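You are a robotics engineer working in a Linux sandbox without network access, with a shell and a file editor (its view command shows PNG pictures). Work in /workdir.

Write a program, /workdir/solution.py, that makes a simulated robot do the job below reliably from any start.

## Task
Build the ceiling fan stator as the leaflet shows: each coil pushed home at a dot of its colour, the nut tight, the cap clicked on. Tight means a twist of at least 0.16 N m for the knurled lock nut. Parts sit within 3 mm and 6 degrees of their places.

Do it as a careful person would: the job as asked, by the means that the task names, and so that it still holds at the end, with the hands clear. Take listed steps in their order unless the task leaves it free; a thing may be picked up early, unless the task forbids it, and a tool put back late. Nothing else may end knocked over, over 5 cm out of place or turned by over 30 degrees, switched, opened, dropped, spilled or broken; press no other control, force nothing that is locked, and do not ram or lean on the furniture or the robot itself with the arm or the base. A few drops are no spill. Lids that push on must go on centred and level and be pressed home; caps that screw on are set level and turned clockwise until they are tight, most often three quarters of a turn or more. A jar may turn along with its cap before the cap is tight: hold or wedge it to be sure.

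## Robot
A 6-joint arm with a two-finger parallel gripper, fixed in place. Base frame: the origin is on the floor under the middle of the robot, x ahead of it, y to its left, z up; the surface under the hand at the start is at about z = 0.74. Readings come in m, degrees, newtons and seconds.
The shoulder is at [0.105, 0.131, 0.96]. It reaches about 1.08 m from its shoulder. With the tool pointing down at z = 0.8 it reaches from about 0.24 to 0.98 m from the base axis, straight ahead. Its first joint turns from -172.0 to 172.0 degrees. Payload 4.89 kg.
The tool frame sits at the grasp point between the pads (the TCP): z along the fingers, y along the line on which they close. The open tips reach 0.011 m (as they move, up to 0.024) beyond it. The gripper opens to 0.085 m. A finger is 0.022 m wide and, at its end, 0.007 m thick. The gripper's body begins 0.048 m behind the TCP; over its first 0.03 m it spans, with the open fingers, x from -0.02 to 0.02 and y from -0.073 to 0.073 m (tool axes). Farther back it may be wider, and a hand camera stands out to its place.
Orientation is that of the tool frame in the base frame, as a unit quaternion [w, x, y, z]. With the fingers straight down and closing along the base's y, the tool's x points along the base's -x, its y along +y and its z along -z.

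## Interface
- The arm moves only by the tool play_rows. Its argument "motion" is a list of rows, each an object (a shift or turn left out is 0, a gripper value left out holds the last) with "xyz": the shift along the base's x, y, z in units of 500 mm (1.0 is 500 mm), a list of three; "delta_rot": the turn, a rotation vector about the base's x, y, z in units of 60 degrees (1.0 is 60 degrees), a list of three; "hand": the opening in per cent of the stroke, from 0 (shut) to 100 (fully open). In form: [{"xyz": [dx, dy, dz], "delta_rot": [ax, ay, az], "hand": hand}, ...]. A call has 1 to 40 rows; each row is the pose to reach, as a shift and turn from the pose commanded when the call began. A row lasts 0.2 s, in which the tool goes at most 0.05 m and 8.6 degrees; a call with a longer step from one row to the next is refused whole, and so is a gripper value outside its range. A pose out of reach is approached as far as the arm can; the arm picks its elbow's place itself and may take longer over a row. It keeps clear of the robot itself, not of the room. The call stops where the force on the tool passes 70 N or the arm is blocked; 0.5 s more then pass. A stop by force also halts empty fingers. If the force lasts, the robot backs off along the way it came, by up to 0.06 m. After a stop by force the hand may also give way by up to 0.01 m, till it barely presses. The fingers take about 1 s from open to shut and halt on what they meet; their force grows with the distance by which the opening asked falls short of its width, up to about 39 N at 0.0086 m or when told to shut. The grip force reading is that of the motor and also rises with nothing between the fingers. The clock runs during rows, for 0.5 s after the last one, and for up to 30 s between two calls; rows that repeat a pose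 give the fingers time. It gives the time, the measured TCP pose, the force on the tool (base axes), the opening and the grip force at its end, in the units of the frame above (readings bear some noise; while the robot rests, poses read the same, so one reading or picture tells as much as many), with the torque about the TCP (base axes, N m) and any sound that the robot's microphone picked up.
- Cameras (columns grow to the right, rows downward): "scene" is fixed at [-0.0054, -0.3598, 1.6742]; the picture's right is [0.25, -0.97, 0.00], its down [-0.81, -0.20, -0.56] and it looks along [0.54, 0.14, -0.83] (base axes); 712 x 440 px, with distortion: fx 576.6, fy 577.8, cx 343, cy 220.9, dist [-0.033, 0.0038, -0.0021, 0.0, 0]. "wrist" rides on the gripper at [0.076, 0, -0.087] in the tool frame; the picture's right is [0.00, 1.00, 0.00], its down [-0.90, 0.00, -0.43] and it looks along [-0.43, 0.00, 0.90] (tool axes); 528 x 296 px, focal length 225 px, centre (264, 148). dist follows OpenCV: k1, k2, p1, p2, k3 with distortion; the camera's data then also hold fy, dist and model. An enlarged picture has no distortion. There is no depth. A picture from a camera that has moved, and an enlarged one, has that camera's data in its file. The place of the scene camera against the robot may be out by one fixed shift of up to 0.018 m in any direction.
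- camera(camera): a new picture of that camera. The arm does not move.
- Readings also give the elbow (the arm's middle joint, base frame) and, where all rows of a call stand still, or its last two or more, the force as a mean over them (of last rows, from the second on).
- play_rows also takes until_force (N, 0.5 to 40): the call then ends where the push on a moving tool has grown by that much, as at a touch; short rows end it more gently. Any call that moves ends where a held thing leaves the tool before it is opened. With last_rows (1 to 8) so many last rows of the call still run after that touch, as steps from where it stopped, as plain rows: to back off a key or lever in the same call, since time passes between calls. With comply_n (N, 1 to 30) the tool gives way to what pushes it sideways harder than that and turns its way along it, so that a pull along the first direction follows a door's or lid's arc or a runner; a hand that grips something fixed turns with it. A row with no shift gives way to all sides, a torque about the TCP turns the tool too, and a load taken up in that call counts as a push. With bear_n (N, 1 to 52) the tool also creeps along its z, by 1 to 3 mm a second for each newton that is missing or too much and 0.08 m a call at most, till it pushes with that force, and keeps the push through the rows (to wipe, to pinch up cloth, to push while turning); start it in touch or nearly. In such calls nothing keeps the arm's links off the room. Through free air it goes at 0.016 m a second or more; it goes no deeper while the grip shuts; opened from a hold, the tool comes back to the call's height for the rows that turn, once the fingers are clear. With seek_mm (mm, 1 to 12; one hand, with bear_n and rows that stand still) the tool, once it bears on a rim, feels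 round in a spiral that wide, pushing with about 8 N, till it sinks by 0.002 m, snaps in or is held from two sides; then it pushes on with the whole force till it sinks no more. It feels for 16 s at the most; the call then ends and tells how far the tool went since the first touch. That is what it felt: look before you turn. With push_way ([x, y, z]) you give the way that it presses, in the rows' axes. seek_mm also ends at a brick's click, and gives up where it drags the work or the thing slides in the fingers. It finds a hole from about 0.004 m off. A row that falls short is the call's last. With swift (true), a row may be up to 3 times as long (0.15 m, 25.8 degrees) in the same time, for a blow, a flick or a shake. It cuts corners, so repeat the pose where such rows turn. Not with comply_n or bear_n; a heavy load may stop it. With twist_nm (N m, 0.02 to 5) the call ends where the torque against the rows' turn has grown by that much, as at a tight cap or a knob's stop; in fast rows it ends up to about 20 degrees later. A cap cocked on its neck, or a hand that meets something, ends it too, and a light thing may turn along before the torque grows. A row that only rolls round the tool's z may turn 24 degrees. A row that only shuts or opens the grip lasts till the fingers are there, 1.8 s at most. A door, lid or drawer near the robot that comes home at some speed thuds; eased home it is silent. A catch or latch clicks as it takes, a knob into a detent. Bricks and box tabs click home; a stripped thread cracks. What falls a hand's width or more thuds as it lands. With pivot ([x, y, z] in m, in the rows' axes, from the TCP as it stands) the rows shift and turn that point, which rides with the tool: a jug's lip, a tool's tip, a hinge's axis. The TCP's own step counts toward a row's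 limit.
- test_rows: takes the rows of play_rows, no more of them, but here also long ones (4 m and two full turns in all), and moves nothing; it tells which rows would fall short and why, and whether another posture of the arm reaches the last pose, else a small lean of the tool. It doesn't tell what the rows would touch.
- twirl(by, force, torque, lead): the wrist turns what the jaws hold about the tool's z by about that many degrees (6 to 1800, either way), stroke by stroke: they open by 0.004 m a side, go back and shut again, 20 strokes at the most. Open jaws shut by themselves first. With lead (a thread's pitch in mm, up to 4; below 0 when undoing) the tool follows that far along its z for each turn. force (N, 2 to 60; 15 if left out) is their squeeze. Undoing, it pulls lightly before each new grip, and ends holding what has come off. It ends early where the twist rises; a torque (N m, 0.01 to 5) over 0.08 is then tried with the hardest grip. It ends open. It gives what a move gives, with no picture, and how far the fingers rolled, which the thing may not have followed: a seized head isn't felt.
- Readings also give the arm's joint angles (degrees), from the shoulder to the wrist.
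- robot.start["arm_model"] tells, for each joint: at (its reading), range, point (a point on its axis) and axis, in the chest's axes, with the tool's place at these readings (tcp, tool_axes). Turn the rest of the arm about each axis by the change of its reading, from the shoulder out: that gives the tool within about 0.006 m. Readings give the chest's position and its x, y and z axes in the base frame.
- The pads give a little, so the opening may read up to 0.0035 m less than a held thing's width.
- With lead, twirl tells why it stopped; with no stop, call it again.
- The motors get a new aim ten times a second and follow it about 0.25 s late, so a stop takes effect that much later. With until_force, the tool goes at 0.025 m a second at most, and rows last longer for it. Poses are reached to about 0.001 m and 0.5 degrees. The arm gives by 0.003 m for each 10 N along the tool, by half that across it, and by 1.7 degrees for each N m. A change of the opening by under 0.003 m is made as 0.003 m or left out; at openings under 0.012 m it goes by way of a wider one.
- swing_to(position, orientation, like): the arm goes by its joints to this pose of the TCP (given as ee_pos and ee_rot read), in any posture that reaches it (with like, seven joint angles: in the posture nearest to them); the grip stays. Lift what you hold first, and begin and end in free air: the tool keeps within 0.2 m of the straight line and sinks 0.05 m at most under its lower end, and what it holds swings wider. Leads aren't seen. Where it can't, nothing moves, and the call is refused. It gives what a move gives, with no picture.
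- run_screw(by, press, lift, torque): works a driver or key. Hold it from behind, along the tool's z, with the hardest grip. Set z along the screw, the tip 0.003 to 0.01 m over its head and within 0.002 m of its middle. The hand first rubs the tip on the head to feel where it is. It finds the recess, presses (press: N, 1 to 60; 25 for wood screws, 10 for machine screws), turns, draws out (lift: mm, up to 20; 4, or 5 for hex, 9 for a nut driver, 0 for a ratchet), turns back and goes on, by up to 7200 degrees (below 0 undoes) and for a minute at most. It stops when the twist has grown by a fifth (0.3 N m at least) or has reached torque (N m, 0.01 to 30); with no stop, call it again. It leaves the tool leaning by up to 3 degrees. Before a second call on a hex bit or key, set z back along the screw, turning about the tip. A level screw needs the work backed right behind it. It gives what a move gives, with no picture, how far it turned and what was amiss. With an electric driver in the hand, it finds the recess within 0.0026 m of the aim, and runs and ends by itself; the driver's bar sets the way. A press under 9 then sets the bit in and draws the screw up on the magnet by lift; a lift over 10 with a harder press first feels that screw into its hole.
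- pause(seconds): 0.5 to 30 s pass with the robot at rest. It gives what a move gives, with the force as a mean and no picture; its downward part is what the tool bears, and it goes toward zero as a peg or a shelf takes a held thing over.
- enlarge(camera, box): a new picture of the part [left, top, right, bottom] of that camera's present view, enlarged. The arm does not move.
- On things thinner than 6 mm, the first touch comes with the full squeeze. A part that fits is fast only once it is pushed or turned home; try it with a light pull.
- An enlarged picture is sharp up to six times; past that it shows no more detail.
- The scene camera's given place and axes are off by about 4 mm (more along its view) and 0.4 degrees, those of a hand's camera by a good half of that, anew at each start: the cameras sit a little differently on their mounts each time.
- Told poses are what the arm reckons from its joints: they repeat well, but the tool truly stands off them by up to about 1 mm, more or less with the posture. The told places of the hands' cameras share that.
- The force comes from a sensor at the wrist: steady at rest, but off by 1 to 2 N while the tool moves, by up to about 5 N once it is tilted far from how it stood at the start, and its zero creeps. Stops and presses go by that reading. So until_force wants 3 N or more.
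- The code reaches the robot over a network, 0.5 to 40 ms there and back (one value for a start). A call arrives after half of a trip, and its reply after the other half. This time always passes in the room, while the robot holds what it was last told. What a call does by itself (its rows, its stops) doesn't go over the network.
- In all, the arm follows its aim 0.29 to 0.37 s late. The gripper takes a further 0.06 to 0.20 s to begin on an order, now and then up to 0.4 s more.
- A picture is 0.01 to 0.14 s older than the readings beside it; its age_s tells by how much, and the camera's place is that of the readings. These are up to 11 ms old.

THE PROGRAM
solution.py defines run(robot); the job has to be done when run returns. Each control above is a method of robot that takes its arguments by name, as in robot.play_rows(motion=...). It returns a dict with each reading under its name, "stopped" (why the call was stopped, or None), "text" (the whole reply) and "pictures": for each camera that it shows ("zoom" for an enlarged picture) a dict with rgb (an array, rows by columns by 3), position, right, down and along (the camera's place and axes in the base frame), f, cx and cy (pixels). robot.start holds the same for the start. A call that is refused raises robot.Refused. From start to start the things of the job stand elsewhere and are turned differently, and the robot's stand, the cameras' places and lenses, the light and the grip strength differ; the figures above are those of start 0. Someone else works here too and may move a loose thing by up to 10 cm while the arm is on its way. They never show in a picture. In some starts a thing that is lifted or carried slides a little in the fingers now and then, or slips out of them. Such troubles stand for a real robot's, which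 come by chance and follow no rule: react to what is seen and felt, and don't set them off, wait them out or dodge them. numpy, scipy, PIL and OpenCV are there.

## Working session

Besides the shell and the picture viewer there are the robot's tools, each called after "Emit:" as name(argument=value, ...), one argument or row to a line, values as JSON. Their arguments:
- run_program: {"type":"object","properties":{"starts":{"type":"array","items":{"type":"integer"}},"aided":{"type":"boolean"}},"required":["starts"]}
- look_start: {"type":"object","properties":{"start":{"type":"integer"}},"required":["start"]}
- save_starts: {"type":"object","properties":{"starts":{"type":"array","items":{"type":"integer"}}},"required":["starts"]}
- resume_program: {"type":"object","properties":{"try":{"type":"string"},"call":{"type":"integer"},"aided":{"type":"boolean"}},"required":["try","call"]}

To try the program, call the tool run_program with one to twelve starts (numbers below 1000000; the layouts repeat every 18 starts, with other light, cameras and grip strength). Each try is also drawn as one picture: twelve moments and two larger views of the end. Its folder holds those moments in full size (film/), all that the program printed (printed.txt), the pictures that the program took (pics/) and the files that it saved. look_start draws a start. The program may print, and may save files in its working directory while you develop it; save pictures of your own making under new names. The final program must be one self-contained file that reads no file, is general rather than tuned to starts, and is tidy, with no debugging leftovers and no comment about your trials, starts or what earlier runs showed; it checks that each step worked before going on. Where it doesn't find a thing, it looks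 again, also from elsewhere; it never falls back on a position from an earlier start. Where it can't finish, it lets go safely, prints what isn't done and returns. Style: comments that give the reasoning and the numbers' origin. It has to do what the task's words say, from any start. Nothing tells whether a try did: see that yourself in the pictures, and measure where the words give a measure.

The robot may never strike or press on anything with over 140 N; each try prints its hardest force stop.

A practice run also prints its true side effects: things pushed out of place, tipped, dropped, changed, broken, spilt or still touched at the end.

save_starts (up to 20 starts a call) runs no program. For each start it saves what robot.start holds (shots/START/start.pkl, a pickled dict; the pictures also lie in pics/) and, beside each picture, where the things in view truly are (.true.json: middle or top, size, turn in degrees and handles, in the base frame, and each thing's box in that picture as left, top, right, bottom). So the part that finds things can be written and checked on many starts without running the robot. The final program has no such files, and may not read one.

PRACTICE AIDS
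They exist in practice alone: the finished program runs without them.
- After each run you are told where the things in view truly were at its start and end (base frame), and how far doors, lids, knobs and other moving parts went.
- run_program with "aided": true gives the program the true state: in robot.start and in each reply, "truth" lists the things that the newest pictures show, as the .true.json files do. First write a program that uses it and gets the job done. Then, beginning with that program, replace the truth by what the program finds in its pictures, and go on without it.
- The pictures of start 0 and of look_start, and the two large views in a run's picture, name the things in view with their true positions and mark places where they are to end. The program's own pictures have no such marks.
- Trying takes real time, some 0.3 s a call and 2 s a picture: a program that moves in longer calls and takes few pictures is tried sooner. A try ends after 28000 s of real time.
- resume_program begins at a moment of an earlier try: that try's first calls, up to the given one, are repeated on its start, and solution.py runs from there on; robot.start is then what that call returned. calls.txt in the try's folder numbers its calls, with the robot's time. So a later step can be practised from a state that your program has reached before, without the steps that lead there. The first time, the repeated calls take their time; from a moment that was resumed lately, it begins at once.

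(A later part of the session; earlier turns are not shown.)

```bash
cd /workdir && cat src/10_geometry.py src/30_stator.py src/32_bench.py src/40_arm.py
```

```text
# ---------------------------------------------------------------- geometry
UP = np.array([0.0, 0.0, 1.0])
first = itemgetter(0)


def unit(v):
    v = np.asarray(v, float)
    return v / np.linalg.norm(v, axis=-1, keepdims=True)


def turn(axis, degrees):
    """Rotation matrix about an axis."""
    return Rotation.from_rotvec(unit(axis) * np.radians(degrees)).as_matrix()


def level(heading):
    """Horizontal unit vector with this compass heading (degrees from the base's x)."""
    return np.array([np.cos(np.radians(heading)), np.sin(np.radians(heading)), 0.0])


def heading_of(v):
    return float(np.degrees(np.arctan2(v[1], v[0])))


def angle_between(a, b):
    return float(np.degrees(np.arccos(np.clip(unit(a) @ unit(b), -1, 1))))


def turn_between(Ra, Rb):
    """Rotation vector (degrees, base axes) that takes orientation Ra to Rb."""
    return Rotation.from_matrix(Rb @ Ra.T).as_rotvec(degrees=True)


def tool_down(heading, tilt=0.0):
    """Fingers down, camera side toward `heading`; a positive tilt swings the fingers away
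    from the camera side, so the camera dips and looks more level."""
    x = level(heading)
    return np.column_stack([x, np.cross(-UP, x), -UP]) @ turn([0, 1, 0], -tilt)


def frame_on(z, hint=(1.0, 0.3, 0.1)):
    """A rotation matrix whose third column is z and whose first is nearest to `hint`."""
    z = unit(z)
    x = unit(np.asarray(hint, float) - z * (z @ hint))
    return np.column_stack([x, np.cross(z, x), z])


class Pose:
    """A rigid frame: origin p and axes in the columns of R."""

    def __init__(self, p, R):
        self.p, self.R = np.array(p, float), np.array(R, float)

    def __mul__(self, other):
        return Pose(self.p + self.R @ other.p, self.R @ other.R)

    def inverse(self):
        return Pose(-self.R.T @ self.p, self.R.T)

    def to_world(self, points):
        return np.asarray(points) @ self.R.T + self.p

    def to_local(self, points):
        return (np.asarray(points) - self.p) @ self.R

    def shifted(self, by):
        return Pose(self.p + by, self.R)

    def nudged(self, x):
        """Shifted by x[:3] and turned by the rotation vector x[3:], both in its own axes."""
        return self * Pose(x[:3], Rotation.from_rotvec(x[3:6]).as_matrix())


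# ---------------------------------------------------------------- finding the stator
TABLE_Z = 0.74       # given with the task
CORE_HEIGHT = 0.0757  # top of the core's dots over the table
DOT_RING, DOT_RADIUS = 0.040, 0.005
DOT_COLOURS = ("red", "red", "yellow", "yellow", "blue", "blue") * 2  # anticlockwise from above


def level_grid(centre, half, step):
    """Square grid of points round `centre`, at its height; rows run along y, columns along x."""
    offsets = np.arange(-half, half + step / 2, step)
    x, y = np.meshgrid(centre[0] + offsets, centre[1] + offsets)
    return np.dstack([x, y, np.full_like(x, centre[2])])


def dot_contrasts(rgb):
    r, g, b = np.moveaxis(rgb.astype(np.float32), -1, 0)
    return {"red": r - np.maximum(g, b), "yellow": np.minimum(r, g) - b, "blue": b - np.maximum(r, g)}


def dot_places(centre, phase):
    return centre + DOT_RING * np.array([level(phase + 30 * k) for k in range(12)])


def find_dot_ring(picture, centre, half):
    """Search the level of `centre` for the ring of coloured dots.

    Returns (score, centre, phase), the phase being the heading of the first red dot. The score
    is near 1 when all twelve dots stand out."""
    step = 0.002
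    grid = level_grid(centre, half + DOT_RING, step)
    flat = picture.sample(picture.rgb, grid)
    light = cv2.GaussianBlur(flat.max(-1).astype(np.float32), (0, 0), 8) + 10
    spots = {}
    for name, contrast in dot_contrasts(flat).items():
        spot = cv2.GaussianBlur(contrast, (0, 0), 1.2) - cv2.GaussianBlur(contrast, (0, 0), 3.5)
        spots[name] = np.clip(spot / light / 0.08, -1, 1)
    best = (-1.0, centre, 0.0)
    for phase in range(0, 180, 5):
        shifts = np.rint(dot_places(np.zeros(3), phase)[:, 1::-1] / step).astype(int)
        score = sum(np.roll(spots[name], -shift, (0, 1)) for name, shift in zip(DOT_COLOURS, shifts)) / 12
        score = cv2.GaussianBlur(score, (0, 0), 1.0)
        at = np.unravel_index(score.argmax(), score.shape)
        if score[at] > best[0]:
            best = (float(score[at]), grid[at], float(phase))
    return best


def dot_pixels(picture, centre, phase):
    """{dot number: pixel of its middle} for the dots that show whole and round."""
    found, step = {}, 0.00025
    for k, place in enumerate(dot_places(centre, phase)):
        grid = level_grid(place, 2 * DOT_RADIUS, step)
        if not picture.shows(grid[::20, ::20]).all():
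            continue
        contrast = dot_contrasts(picture.sample(picture.rgb, grid))[DOT_COLOURS[k]]
        mid = len(grid) // 2
        dot, core = np.median(contrast[mid - 8:mid + 8, mid - 8:mid + 8]), np.percentile(contrast, 25)
        labels, _ = ndimage.label(contrast > (dot + core) / 2)
        blob = labels == labels[mid, mid]
        if dot - core < 10 or labels[mid, mid] == 0:
            continue
        radii = 2 * np.sqrt(np.linalg.eigvalsh(np.cov(grid[blob][:, :2].T)))
        if 0.85 * DOT_RADIUS < radii[0] and radii[1] < min(1.2 * DOT_RADIUS, 1.1 * radii[0]):
            found[k] = picture.project(grid[blob].mean(0))
    return found


def adjust_bundle(views, centre, phase, height_error):
    """Fit the stator's place and the hand camera's mounting error to the dots seen in `views`,
    trusting the height of `centre` to `height_error`.

    Returns (centre, phase, mount, rms error in pixels)."""
    def errors(x):
        places = dot_places(x[6:9], np.degrees(x[9]))
        misses = []
        for picture, dots in views:
            picture.pose = picture.told.nudged(x[:6])
            misses.append(picture.project(places[list(dots)]) - np.array(list(dots.values())))
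        # The mount is off by about 2.5 mm and 0.25 degrees; the arm's own errors cost 0.5 px.
        return np.r_[np.concatenate(misses).ravel() / 0.5, x[:3] / 0.0025, x[3:6] / 0.0044,
                     (x[8] - centre[2]) / height_error]

    fit = least_squares(errors, np.r_[np.zeros(6), centre, np.radians(phase)], loss="soft_l1", x_scale=1e-3)
    rms = 0.5 * np.sqrt(np.mean(errors(fit.x)[:-7] ** 2))
    return fit.x[6:9], float(np.degrees(fit.x[9])), fit.x[:6], rms


# ---------------------------------------------------------------- the work board
BOARD_THICKNESS = 0.012
STATOR_RADIUS = 0.075   # to the tips of the teeth
COIL_RISE = 0.0074      # of a mounted coil's flanges over the core
PEG_HEIGHT = 0.010      # of the step on which the washer waits, and of a spare peg
BOARD_RGB = np.array([150.0, 110.0, 60.0])


class Board:
    """The board that the stator stands on: a rectangle low..high in `frame`, whose origin lies on
    the board under the shaft and whose y points to the robot's side. Battens hold the stator with
    its first red dot toward one end, so the stator tells where the board is, and more finely than
    the board's own edges would."""
    low, high = np.array([-0.31, -0.125]), np.array([0.31, 0.165])

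    def __init__(self, core, phase):
        self.core = core
        self.top = core[2] - CORE_HEIGHT + BOARD_THICKNESS
        self.frame = Pose([core[0], core[1], self.top], turn(UP, phase + 180 * (level(phase + 90) @ core > 0)))
        self.pegs = self.frame.to_world(np.array([[-0.265, 0.019, PEG_HEIGHT], [-0.265, -0.064, PEG_HEIGHT]]))

    def inside_by(self, points):
        """How far points lie inside the outline (negative outside)."""
        uv = self.frame.to_local(points)[..., :2]
        return np.minimum(uv - self.low, self.high - uv).min(-1)

    def drawn_in(self, point, by):
        """The nearest point at the same height that lies this far inside the outline."""
        local = self.frame.to_local(point)
        return self.frame.to_world(np.r_[local[:2].clip(self.low + by, self.high - by), local[2]])

    def ground(self, points):
        return np.where(self.inside_by(points) > 0, self.top, self.top - BOARD_THICKNESS)

    def support(self, points):
        """What a part that falls there comes to lie on: the ground or the stator."""
        return np.where(self.from_shaft(points) < STATOR_RADIUS, self.core[2], self.ground(points))

    def from_shaft(self, points):
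        return np.linalg.norm((points - self.core)[..., :2], axis=-1)

    def grid(self, step, inset=0.0):
        u, v = np.meshgrid(*[np.linspace(a + inset, b - inset, int((b - a) / step))
                             for a, b in zip(self.low, self.high)])
        return self.frame.to_world(np.dstack([u, v, np.zeros_like(u)]))


# ---------------------------------------------------------------- the arm
OPEN = 0.085
CAMERA_AT = np.array([0.076, 0.0, -0.087])  # in the tool frame
ROLL_LIMIT = 168.0   # the last joint turns 175 degrees either way; some is kept for corrections


def tip_reach(opening):
    """How far the finger tips stand beyond the TCP. They ride on 57.5 mm links, which gives
    the stated 11 mm when open and 24 mm when shut."""
    return np.sqrt(0.0575 ** 2 - (opening / 2 - 0.0055) ** 2) - 0.033


class Kinematics:
    """Closed-form inverse kinematics (elbow up, wrist unflipped) from robot.start["arm_model"]."""

    def __init__(self, start):
        model = start["arm_model"]
        base, shoulder, _, elbow, wrist1, wrist2, _ = np.array(model["point"]) + start["chest position"]
        across, wrist2_axis = np.array(model["axis"])[[1, 5]]
        tcp, tool_z = np.array(model["tcp"]) + start["chest position"], np.array(model["tool_axes"])[2]
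        self.base = np.array([base[0], base[1], shoulder[2]])
        self.upper_arm = np.linalg.norm(np.cross(elbow - shoulder, across))
        self.forearm = np.linalg.norm(np.cross(wrist1 - elbow, across))
        self.side = (wrist2 - base) @ across
        self.wrist = abs((tcp - wrist2) @ wrist2_axis)
        self.hand = (tcp - wrist2) @ tool_z

    def solve(self, pose):
        """(roll of the last joint, points along the arm from hand to elbow), or None."""
        z = pose.R[:, 2]
        centre = pose.p - self.hand * z
        span = np.linalg.norm((centre - self.base)[:2])
        if span < 2 * self.side:
            return None
        ahead = level(heading_of(centre - self.base) - np.degrees(np.arcsin(self.side / span)))
        across = np.cross(UP, ahead)
        if abs(z @ across) > 0.94:   # within 20 degrees of the wrist's singular posture
            return None
        wrist2 = centre - self.wrist * unit(np.cross(z, across))
        wrist1 = wrist2 - self.side * across
        reach = wrist1 - self.base
        length = np.linalg.norm(reach)
        # The last 8 mm of reach are left unused: the straight elbow could not correct anything.
        if not 0.25 < length < self.upper_arm + self.forearm - 0.008:
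            return None
        along = (self.upper_arm ** 2 - self.forearm ** 2 + length ** 2) / (2 * length)
        lift = np.sqrt(self.upper_arm ** 2 - along ** 2)
        elbow = self.base + unit(reach) * along + np.cross(unit(reach), across) * lift
        roll = np.degrees(np.arctan2(pose.R[:, 0] @ across, pose.R[:, 1] @ across))
        return float(roll), np.array([centre, wrist2, wrist1, elbow])

    def reaches(self, pose):
        solved = self.solve(pose)
        return solved is not None and abs(solved[0]) <= ROLL_LIMIT

    def with_roll(self, p, z, roll):
        """The pose at p whose fingers point along z, with the last joint at `roll`."""
        centre = p - self.hand * z
        span = max(np.linalg.norm((centre - self.base)[:2]), self.side)
        across = level(heading_of(centre - self.base) - np.degrees(np.arcsin(self.side / span)) + 90)
        y = unit(across - z * (z @ across))
        return Pose(p, turn(z, roll) @ np.column_stack([np.cross(y, z), y, z]))

    def roll_of(self, pose):
        rest = self.with_roll(pose.p, pose.R[:, 2], 0.0).R
        return float(np.degrees(np.arctan2(pose.R[:, 0] @ rest[:, 1], pose.R[:, 0] @ rest[:, 0])))


class Trouble(Exception):
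    """A step did not go as planned; the hand is freed and the step tried again."""


class Misfit(Trouble):
    """A part did not go where it belongs; the stator is measured anew before the next try."""


class Stuck(Exception):
    """Trying again would not help."""


class Arm:
    """Absolute poses on top of play_rows, whose rows count from the commanded pose."""

    def __init__(self, robot):
        self.robot = robot
        self.kinematics = Kinematics(robot.start)
        self.reading = robot.start
        self.aim, self.aim_sure = self.pose, True
        self.grip = OPEN
        self.load_width = None   # while a part is held: the opening under which it is gone

    @property
    def pose(self):
        w, x, y, z = self.reading["ee_rot"]
        return Pose(self.reading["ee_pos"], Rotation.from_quat([x, y, z, w]).as_matrix())

    @property
    def opening(self):
        return self.reading["opening"]

    def heard(self, sound):
        return any(line.startswith("heard") and sound in line for line in self.reading["text"].splitlines())

    def take(self, reply):
        """Note the reply of a call after which the commanded pose is only roughly known."""
        self.reading, self.aim_sure = reply, False
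        self.aim = self.pose
        return reply

    def play(self, poses, grip=None, **options):
        """Run one row per pose. Returns False if the robot stopped short."""
        self.grip = self.grip if grip is None else float(np.clip(grip, 0, OPEN))
        while poses:
            # A rotation vector flips at half a turn, so a call ends before that.
            turns = [turn_between(self.aim.R, pose.R) for pose in poses[:40]]
            count = next((i for i, t in enumerate(turns) if np.linalg.norm(t) > 165), len(turns))
            rows = [{"xyz": ((pose.p - self.aim.p) / 0.5).tolist(), "delta_rot": (t / 60).tolist(),
                     "hand": 100 * self.grip / OPEN} for pose, t in zip(poses[:count], turns)]
            self.reading = self.robot.play_rows(motion=rows, **options)
            self.aim, poses = poses[count - 1], poses[count:]
            if self.reading["stopped"] or "bear_n" in options:
                self.take(self.reading)
            if self.load_width and self.opening < self.load_width:
                self.load_width = None
                raise Trouble("the part slipped out of the fingers")
            if self.reading["stopped"]:
                return False
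        return True

    def line(self, start, end, step=0.048, via=(), turning=(0, 1)):
        """Poses from start to end by way of the points `via`; the tool turns over the share
        `turning` of the way. The last joint is interpolated by its angle, so that it never takes
        the short way round through its stop."""
        za, zb = start.R[:, 2], end.R[:, 2]
        ra, rb = self.kinematics.roll_of(start), self.kinematics.roll_of(end)
        corners = np.array([start.p, *via, end.p])
        marks = np.r_[0, np.cumsum(np.linalg.norm(np.diff(corners, axis=0), axis=1) + 1e-9)]
        count = max(1, int(np.ceil(marks[-1] / step - 1e-3)))
        while True:
            shares = np.arange(1, count + 1) / count
            points = np.column_stack([np.interp(shares * marks[-1], marks, c) for c in corners.T])
            poses = [self.kinematics.with_roll(p, unit(za + (zb - za) * s), ra + (rb - ra) * s)
                     for p, s in zip(points, np.interp(shares, turning, (0, 1)))]
            worst = max(np.linalg.norm(turn_between(a.R, b.R)) for a, b in zip([start] + poses, poses))
            if worst <= 8.2:   # a row may turn 8.6 degrees
                return poses
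            count = max(count + 1, int(count * worst / 8.2))

    def follow(self, poses, grip=None):
        """Run poses through free air and come to rest. There the measured pose equals the
        commanded one, which removes what a stop by force has left unknown."""
        goal = poses[-1]
        if not self.play(poses + [goal] * 2, grip):
            # Empty fingers that slide off something count as losing it, which does no harm.
            if self.load_width or "held thing" not in self.reading["stopped"]:
                raise Trouble("the arm was " + self.reading["stopped"])
            self.go(goal, step=0.02)
        if not self.aim_sure:
            self.aim, self.aim_sure = self.pose, True
            if np.linalg.norm(self.pose.p - goal.p) > 0.0004:
                self.go(goal)

    def go(self, goal, grip=None, step=0.048):
        self.follow(self.line(self.aim, goal, step), grip)

    def feel(self, goal, force, step=0.003, creep=0.0):
        """Go toward `goal` till the push has grown by `force`, and return whether it did. The stop
        takes effect 0.3 s late, which against a stiff thing adds 10 N for each millimetre of row,
        so the last `creep` of the way is done in rows of 1 mm."""
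        way = goal.p - self.aim.p
        slow = goal.shifted(-way * min(1.0, creep / (np.linalg.norm(way) + 1e-9)))
        poses = self.line(self.aim, slow, step) + (self.line(slow, goal, 0.001) if creep else [])
        return not self.play(poses, until_force=force)

    def bear(self, force, seconds, **options):
        """Push along the fingers with this force."""
        self.play([self.aim] * round(seconds / 0.2), bear_n=force, **options)

        self.load_width = None
        self.play([self.aim], opening)
        return self.opening
```

```bash
cd /workdir && cat src/60_plan.py src/70_bench.py
```

```text
# ---------------------------------------------------------------- keeping clear of things
SHAFT_HEIGHT = 0.069   # over the core
ROOMY = 0.005          # a gap that the errors of arm and pictures do not use up


def thin_out(points, cell):
    """One point per cube of this size, and the number of points that each stands for."""
    cubes = np.floor(points / cell).astype(np.int64) @ (1, 1 << 16, 1 << 32)
    _, index, counts = np.unique(cubes, return_index=True, return_counts=True)
    return points[index], counts


def fixed_points(board):
    """Points on the board's upper edge, on its pegs, and on the stator with its coils and shaft."""
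    edge = board.grid(0.002)
    edge = np.vstack([edge[0], edge[-1], edge[:, 0], edge[:, -1]] * 3)   # thrice, so as not to pass for strays
    disc = level_grid(board.core, STATOR_RADIUS, 0.004)
    disc[..., 2] += COIL_RISE * (board.from_shaft(disc) > 0.045)
    shaft = [board.core + level(h) * 0.008 + UP * z for h in range(0, 360, 45)
             for z in np.arange(0, SHAFT_HEIGHT + 0.006, 0.004)]
    pegs = [peg + level(h) * 0.007 + UP * z for peg in board.pegs for h in range(0, 360, 30) for z in (-0.004, 0.002)]
    return np.vstack([edge, disc[board.from_shaft(disc) < STATOR_RADIUS], shaft, pegs])


def leaflet_points(board, cloud):
    """The leaflet leans back by 30 degrees behind the board and is 0.26 m high, but the scans show
    only its foot. It is continued from there, also sideways, where the wall stands behind it."""
    slope, behind = np.tan(np.radians(30)), board.low[1] - 0.02
    u, v, z = board.frame.to_local(cloud).T
    seen = (v < behind) & (z > 0.02)
    u, feet = np.r_[u[seen], 0.0], np.r_[(v + slope * z)[seen], behind]
    points = []
    for place in np.arange(board.low[0] - 0.25, board.high[0] + 0.25, 0.01):
        foot = np.median(feet[np.argsort(np.abs(u - place))[:200]])
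        points += [(place, foot - slope * height, height) for height in np.arange(0.05, 0.265, 0.01)]
    return board.frame.to_world(np.array(points))


def hand_boxes(opening):
    """Lower and upper corners of boxes in the tool frame that hold the hand's half with y > 0.
    All but the first two have 4 mm to spare, as their sizes are less sure."""
    y, tip = opening / 2, tip_reach(opening)
    boxes = np.array([
        [-0.011, y, tip - 0.019, 0.011, y + 0.008, tip],             # end of the finger
        [-0.0135, y, tip - 0.038, 0.0135, y + 0.018, tip - 0.019],   # its root
        [-0.024, 0, tip - 0.055, 0.024, y + 0.037, tip - 0.038],     # links
        [-0.024, 0, -0.078, 0.024, 0.074, tip - 0.055],              # body
        [-0.044, 0, -0.110, 0.044, 0.074, -0.074],
        [-0.049, 0, -0.230, 0.049, 0.049, -0.110],                   # flange and force sensor
        [0.040, 0, -0.125, 0.100, 0.021, -0.066]])                   # camera
    return boxes[:, :3], boxes[:, 3:]


class Obstacles:
    """Points on everything that the hand must not touch, and the ground under them."""

    def __init__(self, points, board, kinematics):
        self.points, self.board, self.kinematics = points.astype(np.float32), board, kinematics
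        self.tree = cKDTree(points)

    def gap(self, pose, opening, load=None):
        """The room round hand, wrist and `load` (a Grasp) at this pose; -1 if it is out of reach."""
        if not self.kinematics.reaches(pose):
            return -1.0
        low, high = hand_boxes(opening)
        if load:
            half = np.abs(load.in_hand.R) @ load.kind.half
            low, high = np.vstack([low, load.in_hand.p - half]), np.vstack([high, load.in_hand.p + half])
        local = pose.to_local(self.points)
        local[:, 1] = np.abs(local[:, 1])
        local = local[((local > low.min(0) - 0.012) & (local < high.max(0) + 0.012)).all(1), None]
        gaps = np.r_[np.maximum(low - local, local - high).max(-1).min(-1), [0.012] * 3]
        # The ground's height is known to a millimetre, so less room will do there.
        picks = np.array(list(product((0, 1), repeat=3)), bool)[:, None]
        corners = np.where(picks, high, low).reshape(-1, 3)
        corners = pose.to_world(np.vstack([corners, corners * (1, -1, 1)]))
        over_ground = (corners[:, 2] - self.board.ground(corners)).min() + 0.003
        # Wrist housings and forearm are balls of 70 mm.
        joints = self.kinematics.solve(pose)[1]
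        balls = np.vstack([joints[:3], joints[2] + np.outer((0.2, 0.4), joints[3] - joints[2])])
        round_arm = min(self.tree.query(balls, k=[3])[0].min(), balls[:, 2].min() - self.board.top) - 0.07
        # The two nearest points may be strays of the stereo matcher.
        return float(min(np.partition(gaps, 2)[2], over_ground, round_arm))

    def approach_gap(self, pose, opening, least):
        """The same for the way in along the fingers, and for the way down to that. The search ends
        at the first gap under `least`."""
        back, gap = [backed_off(pose, share * APPROACH) for share in (0, 0.5, 1)], np.inf
        for station in back + [back[-1].shifted(UP * 0.05)]:
            gap = min(gap, self.gap(station, opening))
            if gap < least:
                break
        return gap


# ---------------------------------------------------------------- choosing a grasp
APPROACH = 0.035
STAND_TILTS = (-58, 35)   # beyond these tilts the hand's body or its camera comes down to the board
SIDES = [level(heading) for heading in (0, 90, 180, 270)]
# How far the finger tips pass a part's middle. They stay 2 mm or more over its foot, and over the
# cup's rim when they bring the spacer.
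TIPS_PAST = {CUP: 0.0015, SPACER: 0.001, BEARING: 0.003, WASHER: 0.003, NUT: 0.0035, CAP: 0.005,
             **{kind: 0.006 for kind in COILS.values()}}
# Where no square grasp has room or is in reach, the pads may close askew and turn the part as they do.
ASKEW_WAYS = [unit(level(heading) + UP * rise) for heading in range(0, 360, 15) for rise in (0, -0.3, 0.3)]
ASKEW_COST = 5


def backed_off(pose, by):
    return pose.shifted(-pose.R[:, 2] * by)


class Pinch:
    """What pads that close along y do to a part: they meet it at the width `extent` and turn it by
    `skew` degrees till it is square to them, at `pose` and with `width`."""

    def __init__(self, part, y):
        kind = part.kind
        R = frame_on(part.pose.R[:, 2], y + 1e-6) if kind.is_round else part.pose.R
        nearest = np.abs(y @ R).argmax()
        axis = R[:, nearest] * np.sign(y @ R[:, nearest])
        self.part, self.y, self.skew = part, y, angle_between(y, axis)
        self.width, self.extent = 2 * kind.half[nearest], 2 * kind.depth_below(frame_on(y).T @ R)
        self.pose = Pose(part.pose.p, Rotation.align_vectors([y], [axis])[0].as_matrix() @ R)


class Grasp:
    """A way to take a part. Only a part that is taken squarely from above while it stands upright
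    is `final`, fit to be mounted; any other is set down on the board first. The washer is too
    thin for that, but its wide hole passes the shaft even if it is held a little aslant."""

    def __init__(self, pinch, R, past, spare):
        self.pinch, self.kind, self.width = pinch, pinch.part.kind, pinch.width
        self.opening = min(OPEN, pinch.extent + 2 * spare)
        self.pose = Pose(pinch.pose.p - R[:, 2] * (tip_reach(self.width) - past), R)
        self.in_hand = self.pose.inverse() * pinch.pose
        # The openings that the held part may give: the pads yield by up to 3.5 mm, and a coil taken
        # over its corners may turn either way, to 22 or 28 mm.
        self.narrowest, self.widest = self.width - 0.0035 - 0.006 * (pinch.skew > 30), pinch.extent + 0.0015
        along_hole = not self.kind.is_round and abs(self.in_hand.R[1, 0]) > 0.5
        self.final = pinch.part.upright and pinch.skew < 1 and R[2, 2] < -0.9999 and past > 0 and not along_hole
        self.final |= self.kind is WASHER and abs(self.in_hand.R[2, 2]) > 0.975

    def tilt_to_lay(self, ups):
        """The least tilt of the hand that makes one of these directions of the part point up, if any."""
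        ups = [self.in_hand.R @ up for up in ups]
        tilts = [np.degrees(np.arctan2(-up[0], -up[2])) for up in ups if abs(up[1]) < 0.15]
        return min((t for t in tilts if STAND_TILTS[0] <= t <= STAND_TILTS[1]), key=abs, default=None)

    def set_down_plan(self):
        """(grasps still needed after this one, tilt of the hand) for setting the part down: upright
        if that can be done, else on a side to be stood up from there, else as it lay."""
        for grasps, ups in ((1, self.kind.tops), (2, SIDES)):
            tilt = self.tilt_to_lay(ups)
            if tilt is not None:
                return grasps, tilt
        return 3, np.clip(np.degrees(np.arcsin(-self.pose.R[2, 0])), *STAND_TILTS)


def square_ways(part):
    """The ways in which the pads can close flat on a part."""
    R = part.pose.R
    if part.kind.is_round:
        return [frame_on(R[:, 2], UP + (1e-6, 0, 0)) @ level(heading) for heading in range(0, 360, 15)]
    return [*R.T, *-R.T]


def grasp_options(part, ways_to_close):
    """(cost, Grasp) pairs. The cost counts 4 for each step still to come, and a little for awkwardness."""
    depths = range(3 if TIPS_PAST[part.kind] >= 0.005 else 1)
    for pinch in (Pinch(part, y) for y in ways_to_close if abs(y[2]) < 0.7):
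        y, down = pinch.y, frame_on(pinch.y, -UP)[:, 0]
        for tilt in (0, 10, -10, 20, -20, 28, -30, 33, -38, -45, -51, -56):
            z = turn(y, -tilt) @ down
            R = np.column_stack([np.cross(y, z), y, z])
            # A shallow grip and a narrow opening are for tight spots, such as beside the board's edge.
            for shallow, tight in product(depths, (0, 1)):
                grasp = Grasp(pinch, R, TIPS_PAST[part.kind] - 0.004 * shallow, 0.003 if tight else 0.006)
                # A washer that has been set down flat takes several tries to pick up.
                steps = 0 if grasp.final else grasp.set_down_plan()[0] + 2 * (part.kind is WASHER)
                awkward = abs(tilt) / 30 + 3 * abs(y[2]) + 1.5 * (shallow + tight) + pinch.skew / 10
                yield 4 * steps + awkward + ASKEW_COST * (pinch.skew > 1), grasp


def plan_grasp(part, obstacles, failed=(), askew=True):
    """The (cost, Grasp) that is cheapest once lack of room is counted in; None if there is none.
    Grasps like those at the poses `failed` are shunned."""
    best = None
    for ways_to_close in (square_ways(part), ASKEW_WAYS if askew else []):
        for cost, grasp in sorted(grasp_options(part, ways_to_close), key=first):
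            if best and cost >= best[0]:
                break
            gap = obstacles.approach_gap(grasp.pose, grasp.opening, -0.008)
            if gap < -0.008:
                continue
            cost += 0.5 * (1000 * max(0.0, ROOMY - gap)) ** 2 + abs(obstacles.kinematics.roll_of(grasp.pose)) / 200
            cost += 10 * sum(np.linalg.norm(pose.p - grasp.pose.p) < 0.02
                             and abs(pose.R[:, 1] @ grasp.pose.R[:, 1]) > 0.95
                             and angle_between(pose.R[:, 2], grasp.pose.R[:, 2]) < 15 for pose in failed)
            if best is None or cost < best[0]:
                best = (cost, grasp)
        if best and best[0] < ASKEW_COST + 8:
            break
    return best


def plan_set_down(grasp, obstacles, near):
    """The tool pose that sets the held part on a free spot of the board from which the next grasp
    is easy, or None."""
    board, (grasps, tilt) = obstacles.board, grasp.set_down_plan()
    spots = board.grid(0.015, inset=0.015 + grasp.kind.half[0]).reshape(-1, 3)
    on_board = obstacles.points[obstacles.points[:, 2] > board.top + 0.003]
    room = cKDTree(on_board[:, :2]).query(spots[:, :2], k=[3])[0][:, 0] - grasp.kind.half[0]
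    merit = np.minimum(room, 0.05) - 0.04 * np.linalg.norm((spots - near)[:, :2], axis=1)
    enough = 1.0 + 5.5 * (grasps - 1)   # the cost of a plain next grasp
    best, tried = None, 0
    for spot in spots[np.argsort(-merit)[:180:3]]:
        for swing in (0, 30, -30, 60, -60, 90, -90, 120, -120, 150, -150):
            R = tool_down(heading_of(-spot) + swing, tilt)
            lying = Pose(spot + UP * grasp.kind.depth_below(R @ grasp.in_hand.R), R @ grasp.in_hand.R)
            pose = Pose(lying.p - R @ grasp.in_hand.p, R)
            # The hand comes down by feel, so a finger may touch the board a little before the part.
            early = UP * (0.011 if grasp.kind is WASHER else 0.005)
            if obstacles.approach_gap(pose.shifted(early), grasp.width + 0.012, ROOMY) < ROOMY:
                continue
            flat = min(laid_flat(grasp.kind, lying.R), key=lambda F: np.linalg.norm(turn_between(F, lying.R)))
            then = plan_grasp(Part(grasp.kind, Pose(lying.p, flat), 1.0, True), obstacles, askew=False)
            if then and (best is None or then[0] < best[0]):
                best = (then[0], pose)
            tried += 1
            if best and (best[0] < enough or tried >= 30):
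                return best[1]


def round_the_stator(start, end, core, radius):
    """Corners of the level way from start to end that keeps this far from the shaft."""
    a, b = (start - core)[:2], (end - core)[:2]
    sweep = (heading_of(b) - heading_of(a) + 180) % 360 - 180
    normal = np.array([b[1] - a[1], a[0] - b[0]])
    corners = []
    for share in np.linspace(0, 1, 2 + int(abs(sweep) / 12))[1:-1]:
        out = level(heading_of(a) + share * sweep)
        straight = (normal @ a) / (normal @ out[:2])
        corners.append(np.r_[core[:2], start[2] + share * (end[2] - start[2])] + out * max(radius, straight))
    return corners


# ---------------------------------------------------------------- what lies on the bench
COIL_HOME = 0.0585      # from the shaft to the middle of a coil that lies against the hub
TOOTH_DROP = 0.0066     # from the core's top to the middle of a tooth
BYPASS = STATOR_RADIUS + 0.05   # from the shaft to a hand that passes the coils at their own height
MAYBE, SURE = 0.12, 0.3   # qualities of a fit: worth a close look; taken for a true part


class Bench:
    """Keeps track of the loose parts and the obstacles, and moves the hand between them."""

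    def __init__(self, arm, eyes, board, phase):
        self.arm, self.eyes, self.board, self.phase = arm, eyes, board, phase
        self.cloud = np.zeros((0, 3))
        self.parts = []
        self.surveys = 0
        self.misses = []   # places where a part was not found or could not be taken

    def obstacles(self, without=None):
        """Known parts count with their true shape, everything else as stereo shows it."""
        cloud, shapes = self.cloud, [fixed_points(self.board), leaflet_points(self.board, self.cloud)]
        for part in self.parts:
            if part.quality >= SURE:
                cloud = self.apart_from(part, cloud)
                if part is not without:
                    shapes.append(part.pose.to_world(part.kind.samples[3.5][:, :3]))
        return Obstacles(np.vstack([cloud, *shapes]), self.board, self.arm.kinematics)

    def apart_from(self, part, cloud):
        """Stereo fattens outlines by up to 10 mm. Beside the board, such points may also belong to
        the things that a part has rolled against, so fewer are dropped there."""
        margin = np.where(self.board.inside_by(cloud) > -0.005, 0.011, 0.005)
        return cloud[part.kind.outside_by(part.pose, cloud) > margin]

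    def take_away(self, part):
        self.cloud = self.apart_from(part, self.cloud)
        self.parts.remove(part)

    def tooth(self, number, radius=COIL_HOME):
        """The pose of a coil on this tooth, its middle that far from the shaft."""
        heading = self.phase + 30 * number
        return Pose(self.board.core + level(heading) * radius - UP * TOOTH_DROP, turn(UP, heading))

    def travel(self, goal, grip=None, load=None):
        """Up, across and down to `goal`. A load goes low and round the stator, so that it neither
        falls far nor onto the work if it slips."""
        arm, obstacles, core = self.arm, self.obstacles(), self.board.core
        opening = load.width if load else OPEN
        best = None
        heights = (0.012, 0.03, 0.055, 0.125) if load else (0.11, 0.18)   # of the TCP over the core
        for height, turning in product(heights, ((0, 1), (0.5, 1), (0, 0.5))):
            start, end = (pose.shifted(UP * max(0.0, core[2] + height - pose.p[2])) for pose in (arm.aim, goal))
            via = round_the_stator(start.p, end.p, core, BYPASS) if load else ()
            poses = arm.line(start, end, 0.03 if load else 0.048, via, turning)
            gap = min(obstacles.gap(pose, opening, load) for pose in poses)
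            if best is None or gap > best[0] + 0.002:
                best = (gap, start, poses)
            if gap > 0.009:
                break
        _, start, poses = best
        if start.p[2] > arm.aim.p[2] + 0.001:
            arm.go(start, step=0.03)
        arm.follow(poses, grip)
        if poses[-1].p[2] > goal.p[2] + 0.0001:
            arm.go(goal, step=0.03)

    def look(self, target, distance, headings, stations):
        """Views of `target` from stations (shift sideways, zoom) in a row; the first two make a
        stereo pair. Far targets need a tilted hand. Returns None if no stance will do."""
        obstacles = self.obstacles()
        headings = sorted(headings, key=lambda heading: level(heading) @ target)[:2]
        for tilt, heading, farther in product(range(0, 50, 5), headings, (0, 0.05)):
            middle = stance(target, distance + farther, heading, tilt)
            inward = middle.R[:, 1] * (np.sign(middle.R[:, 1] @ (self.board.core - target)) or 1)
            poses = [middle.shifted(inward * shift) for shift, _ in stations]
            if all(obstacles.gap(pose, OPEN) > 0.01 for pose in poses):
                break
        else:
            return None
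        views = []
        for pose, (_, zoom) in zip(poses, stations):
            self.travel(pose, grip=OPEN)
            views.append(self.eyes.view(target, zoom, self.board, self.parts))
        self.note_obstacles(*sorted(views[:2], key=lambda view: view.pose.p @ middle.R[:, 1]), distance + farther)
        return views

    def note_obstacles(self, left, right, distance):
        points, colours = stereo_cloud(left, right, 0.45 * distance, 1.5 * distance)
        # The millimetre by which the arm errs between the pictures puts all depths off by 2 per cent.
        # That shows in the ground's height.
        over = points[:, 2] - self.board.ground(points)
        error = np.median(np.r_[over[np.abs(over) < 0.05 * distance], np.zeros(100)])
        points += (points - left.pose.p) * error / (left.pose.p[2] - self.board.top)
        # Bare wood has too little pattern to be matched; the board is known anyway.
        tint = colour_features(colours * (BOARD_RGB / left.wood)) - colour_features(BOARD_RGB)
        bare = (np.abs(tint) < (0.03, 0.03, 0.35)).all(-1)
        bare &= self.board.inside_by(left.on_level(left.project(points), self.board.top)) > -0.002
        points = points[~bare & (points[:, 2] > self.board.ground(points) + 0.02 * distance)]
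        points, counts = thin_out(points, 0.003)
        # What these pictures show replaces what was known, except for tall things: they may be thin
        # enough to be missed.
        old = self.cloud
        stale = left.shows(old, 5) & right.shows(old, 5) & (old[:, 2] < self.board.top + 0.05)
        self.cloud = thin_out(np.vstack([points[counts >= 4], old[~stale]]), 0.003)[0]

    def is_loose(self, part):
        """Tells a loose part from one that is mounted, from the stator's own colours, and from the
        top of some tall thing beside the board."""
        place, board = part.pose.p, self.board
        if board.from_shaft(place) < 0.012 or board.inside_by(place) < -0.16:
            return False
        if board.inside_by(place) < 0 and place[2] - part.kind.depth_below(part.pose.R) > board.top + 0.015:
            return False
        return part.kind.is_round or all(np.linalg.norm(place - self.tooth(n).p) > 0.016 for n in range(12))

    def note_part(self, part, kinds):
        """Add a part to the list, unless one of these kinds at its place explains the pictures better."""
        rivals = [other for other in self.parts if other.kind in kinds and other.overlaps(part)]
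        if part.quality > MAYBE and self.is_loose(part) and all(o.quality < part.quality for o in rivals):
            self.parts = [other for other in self.parts if other not in rivals] + [part]

    def scan(self, target, kinds, skew=20):
        """Note the parts of these kinds within some 0.18 m of `target` along the board, 0.12 m across.
        The pair is taken askew to the board, since stereo misses edges that run along its base."""
        views = self.look(target, 0.35, self.phase + skew + np.array([90, -90]), ((-0.03, 1.85), (0.03, 1.85)))
        for kind in kinds if views else ():
            for guess in find_blobs(kind, views, self.board, target, 0.26)[:12]:
                if self.board.inside_by(guess) > -0.16 and all(view.shows(guess, 10) for view in views):
                    self.note_part(fit_part(kind, views, guess, self.board, False), kinds)

    def survey(self, kinds):
        """Scan the board and its surroundings, each time from other places than the last."""
        board, again = self.board, self.surveys % 2
        self.surveys += 1
        (u0, v0), (u1, v1) = board.low + (0.04, 0.06), board.high - (0.02, 0.03)
        along = np.linspace(u0 - 0.06 * again, u1 + 0.04 * again, 3 + again)
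        across = np.linspace(v0 - 0.02 * again, v1 + 0.03 * again, 2 + again)
        for i, u in enumerate(along):
            for v in across[::1 if i % 2 else -1]:
                self.scan(board.frame.to_world([u, v, 0.01]), kinds, -20 if again else 20)

    def misses_at(self, part):
        return sum(np.linalg.norm(place - part.pose.p) < 0.015 for place in self.misses)

    def examine(self, guess):
        """Look closely at a part from the list, just before it is taken, since it may have been
        moved. The third view, from well aside, tells its tilt. Returns the part as it is, or None."""
        kind, target = guess.kind, guess.pose.p
        swing = (45, 20, 70)[self.misses_at(guess) % 3]   # after a miss it looks from elsewhere
        views = self.look(target, 0.26, self.phase + np.arange(swing, 360, 90), ((-0.025, 2), (0.025, 2), (0.14, 3)))
        self.parts.remove(guess)
        places = []
        if views:
            places = [np.r_[target[:2], self.board.support(target)]]
            places += [blob for blob in find_blobs(kind, views[:2], self.board, target, 0.05)
                       if 0.008 < np.linalg.norm((blob - target)[:2]) < 0.035]
        for place in places:
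            part = fit_part(kind, views, place, self.board, True)
            if part.quality > SURE and self.is_loose(part):
                self.parts = [other for other in self.parts if not other.overlaps(part)] + [part]
                return part
        self.misses.append(target)
        if guess.quality > SURE:
            self.scan(target, [kind], -20)
        return None

    def locate(self, kind):
        """A loose part of this kind, freshly seen: an easy one first, to make room for the others."""
        def effort(part):
            awkward = not part.upright or self.board.inside_by(part.pose.p) < 0
            ease = 0.5 * awkward + self.board.from_shaft(part.pose.p)
            return 0.4 * self.misses_at(part) + (2 - part.quality if part.quality < SURE or kind.is_round else ease)

        for search in range(3):
            if search:
                self.survey([kind])
            for _ in range(5):
                known = [part for part in self.parts if part.kind is kind]
                part = known and self.examine(min(known, key=effort))
                if part:
                    return part
        return None
```

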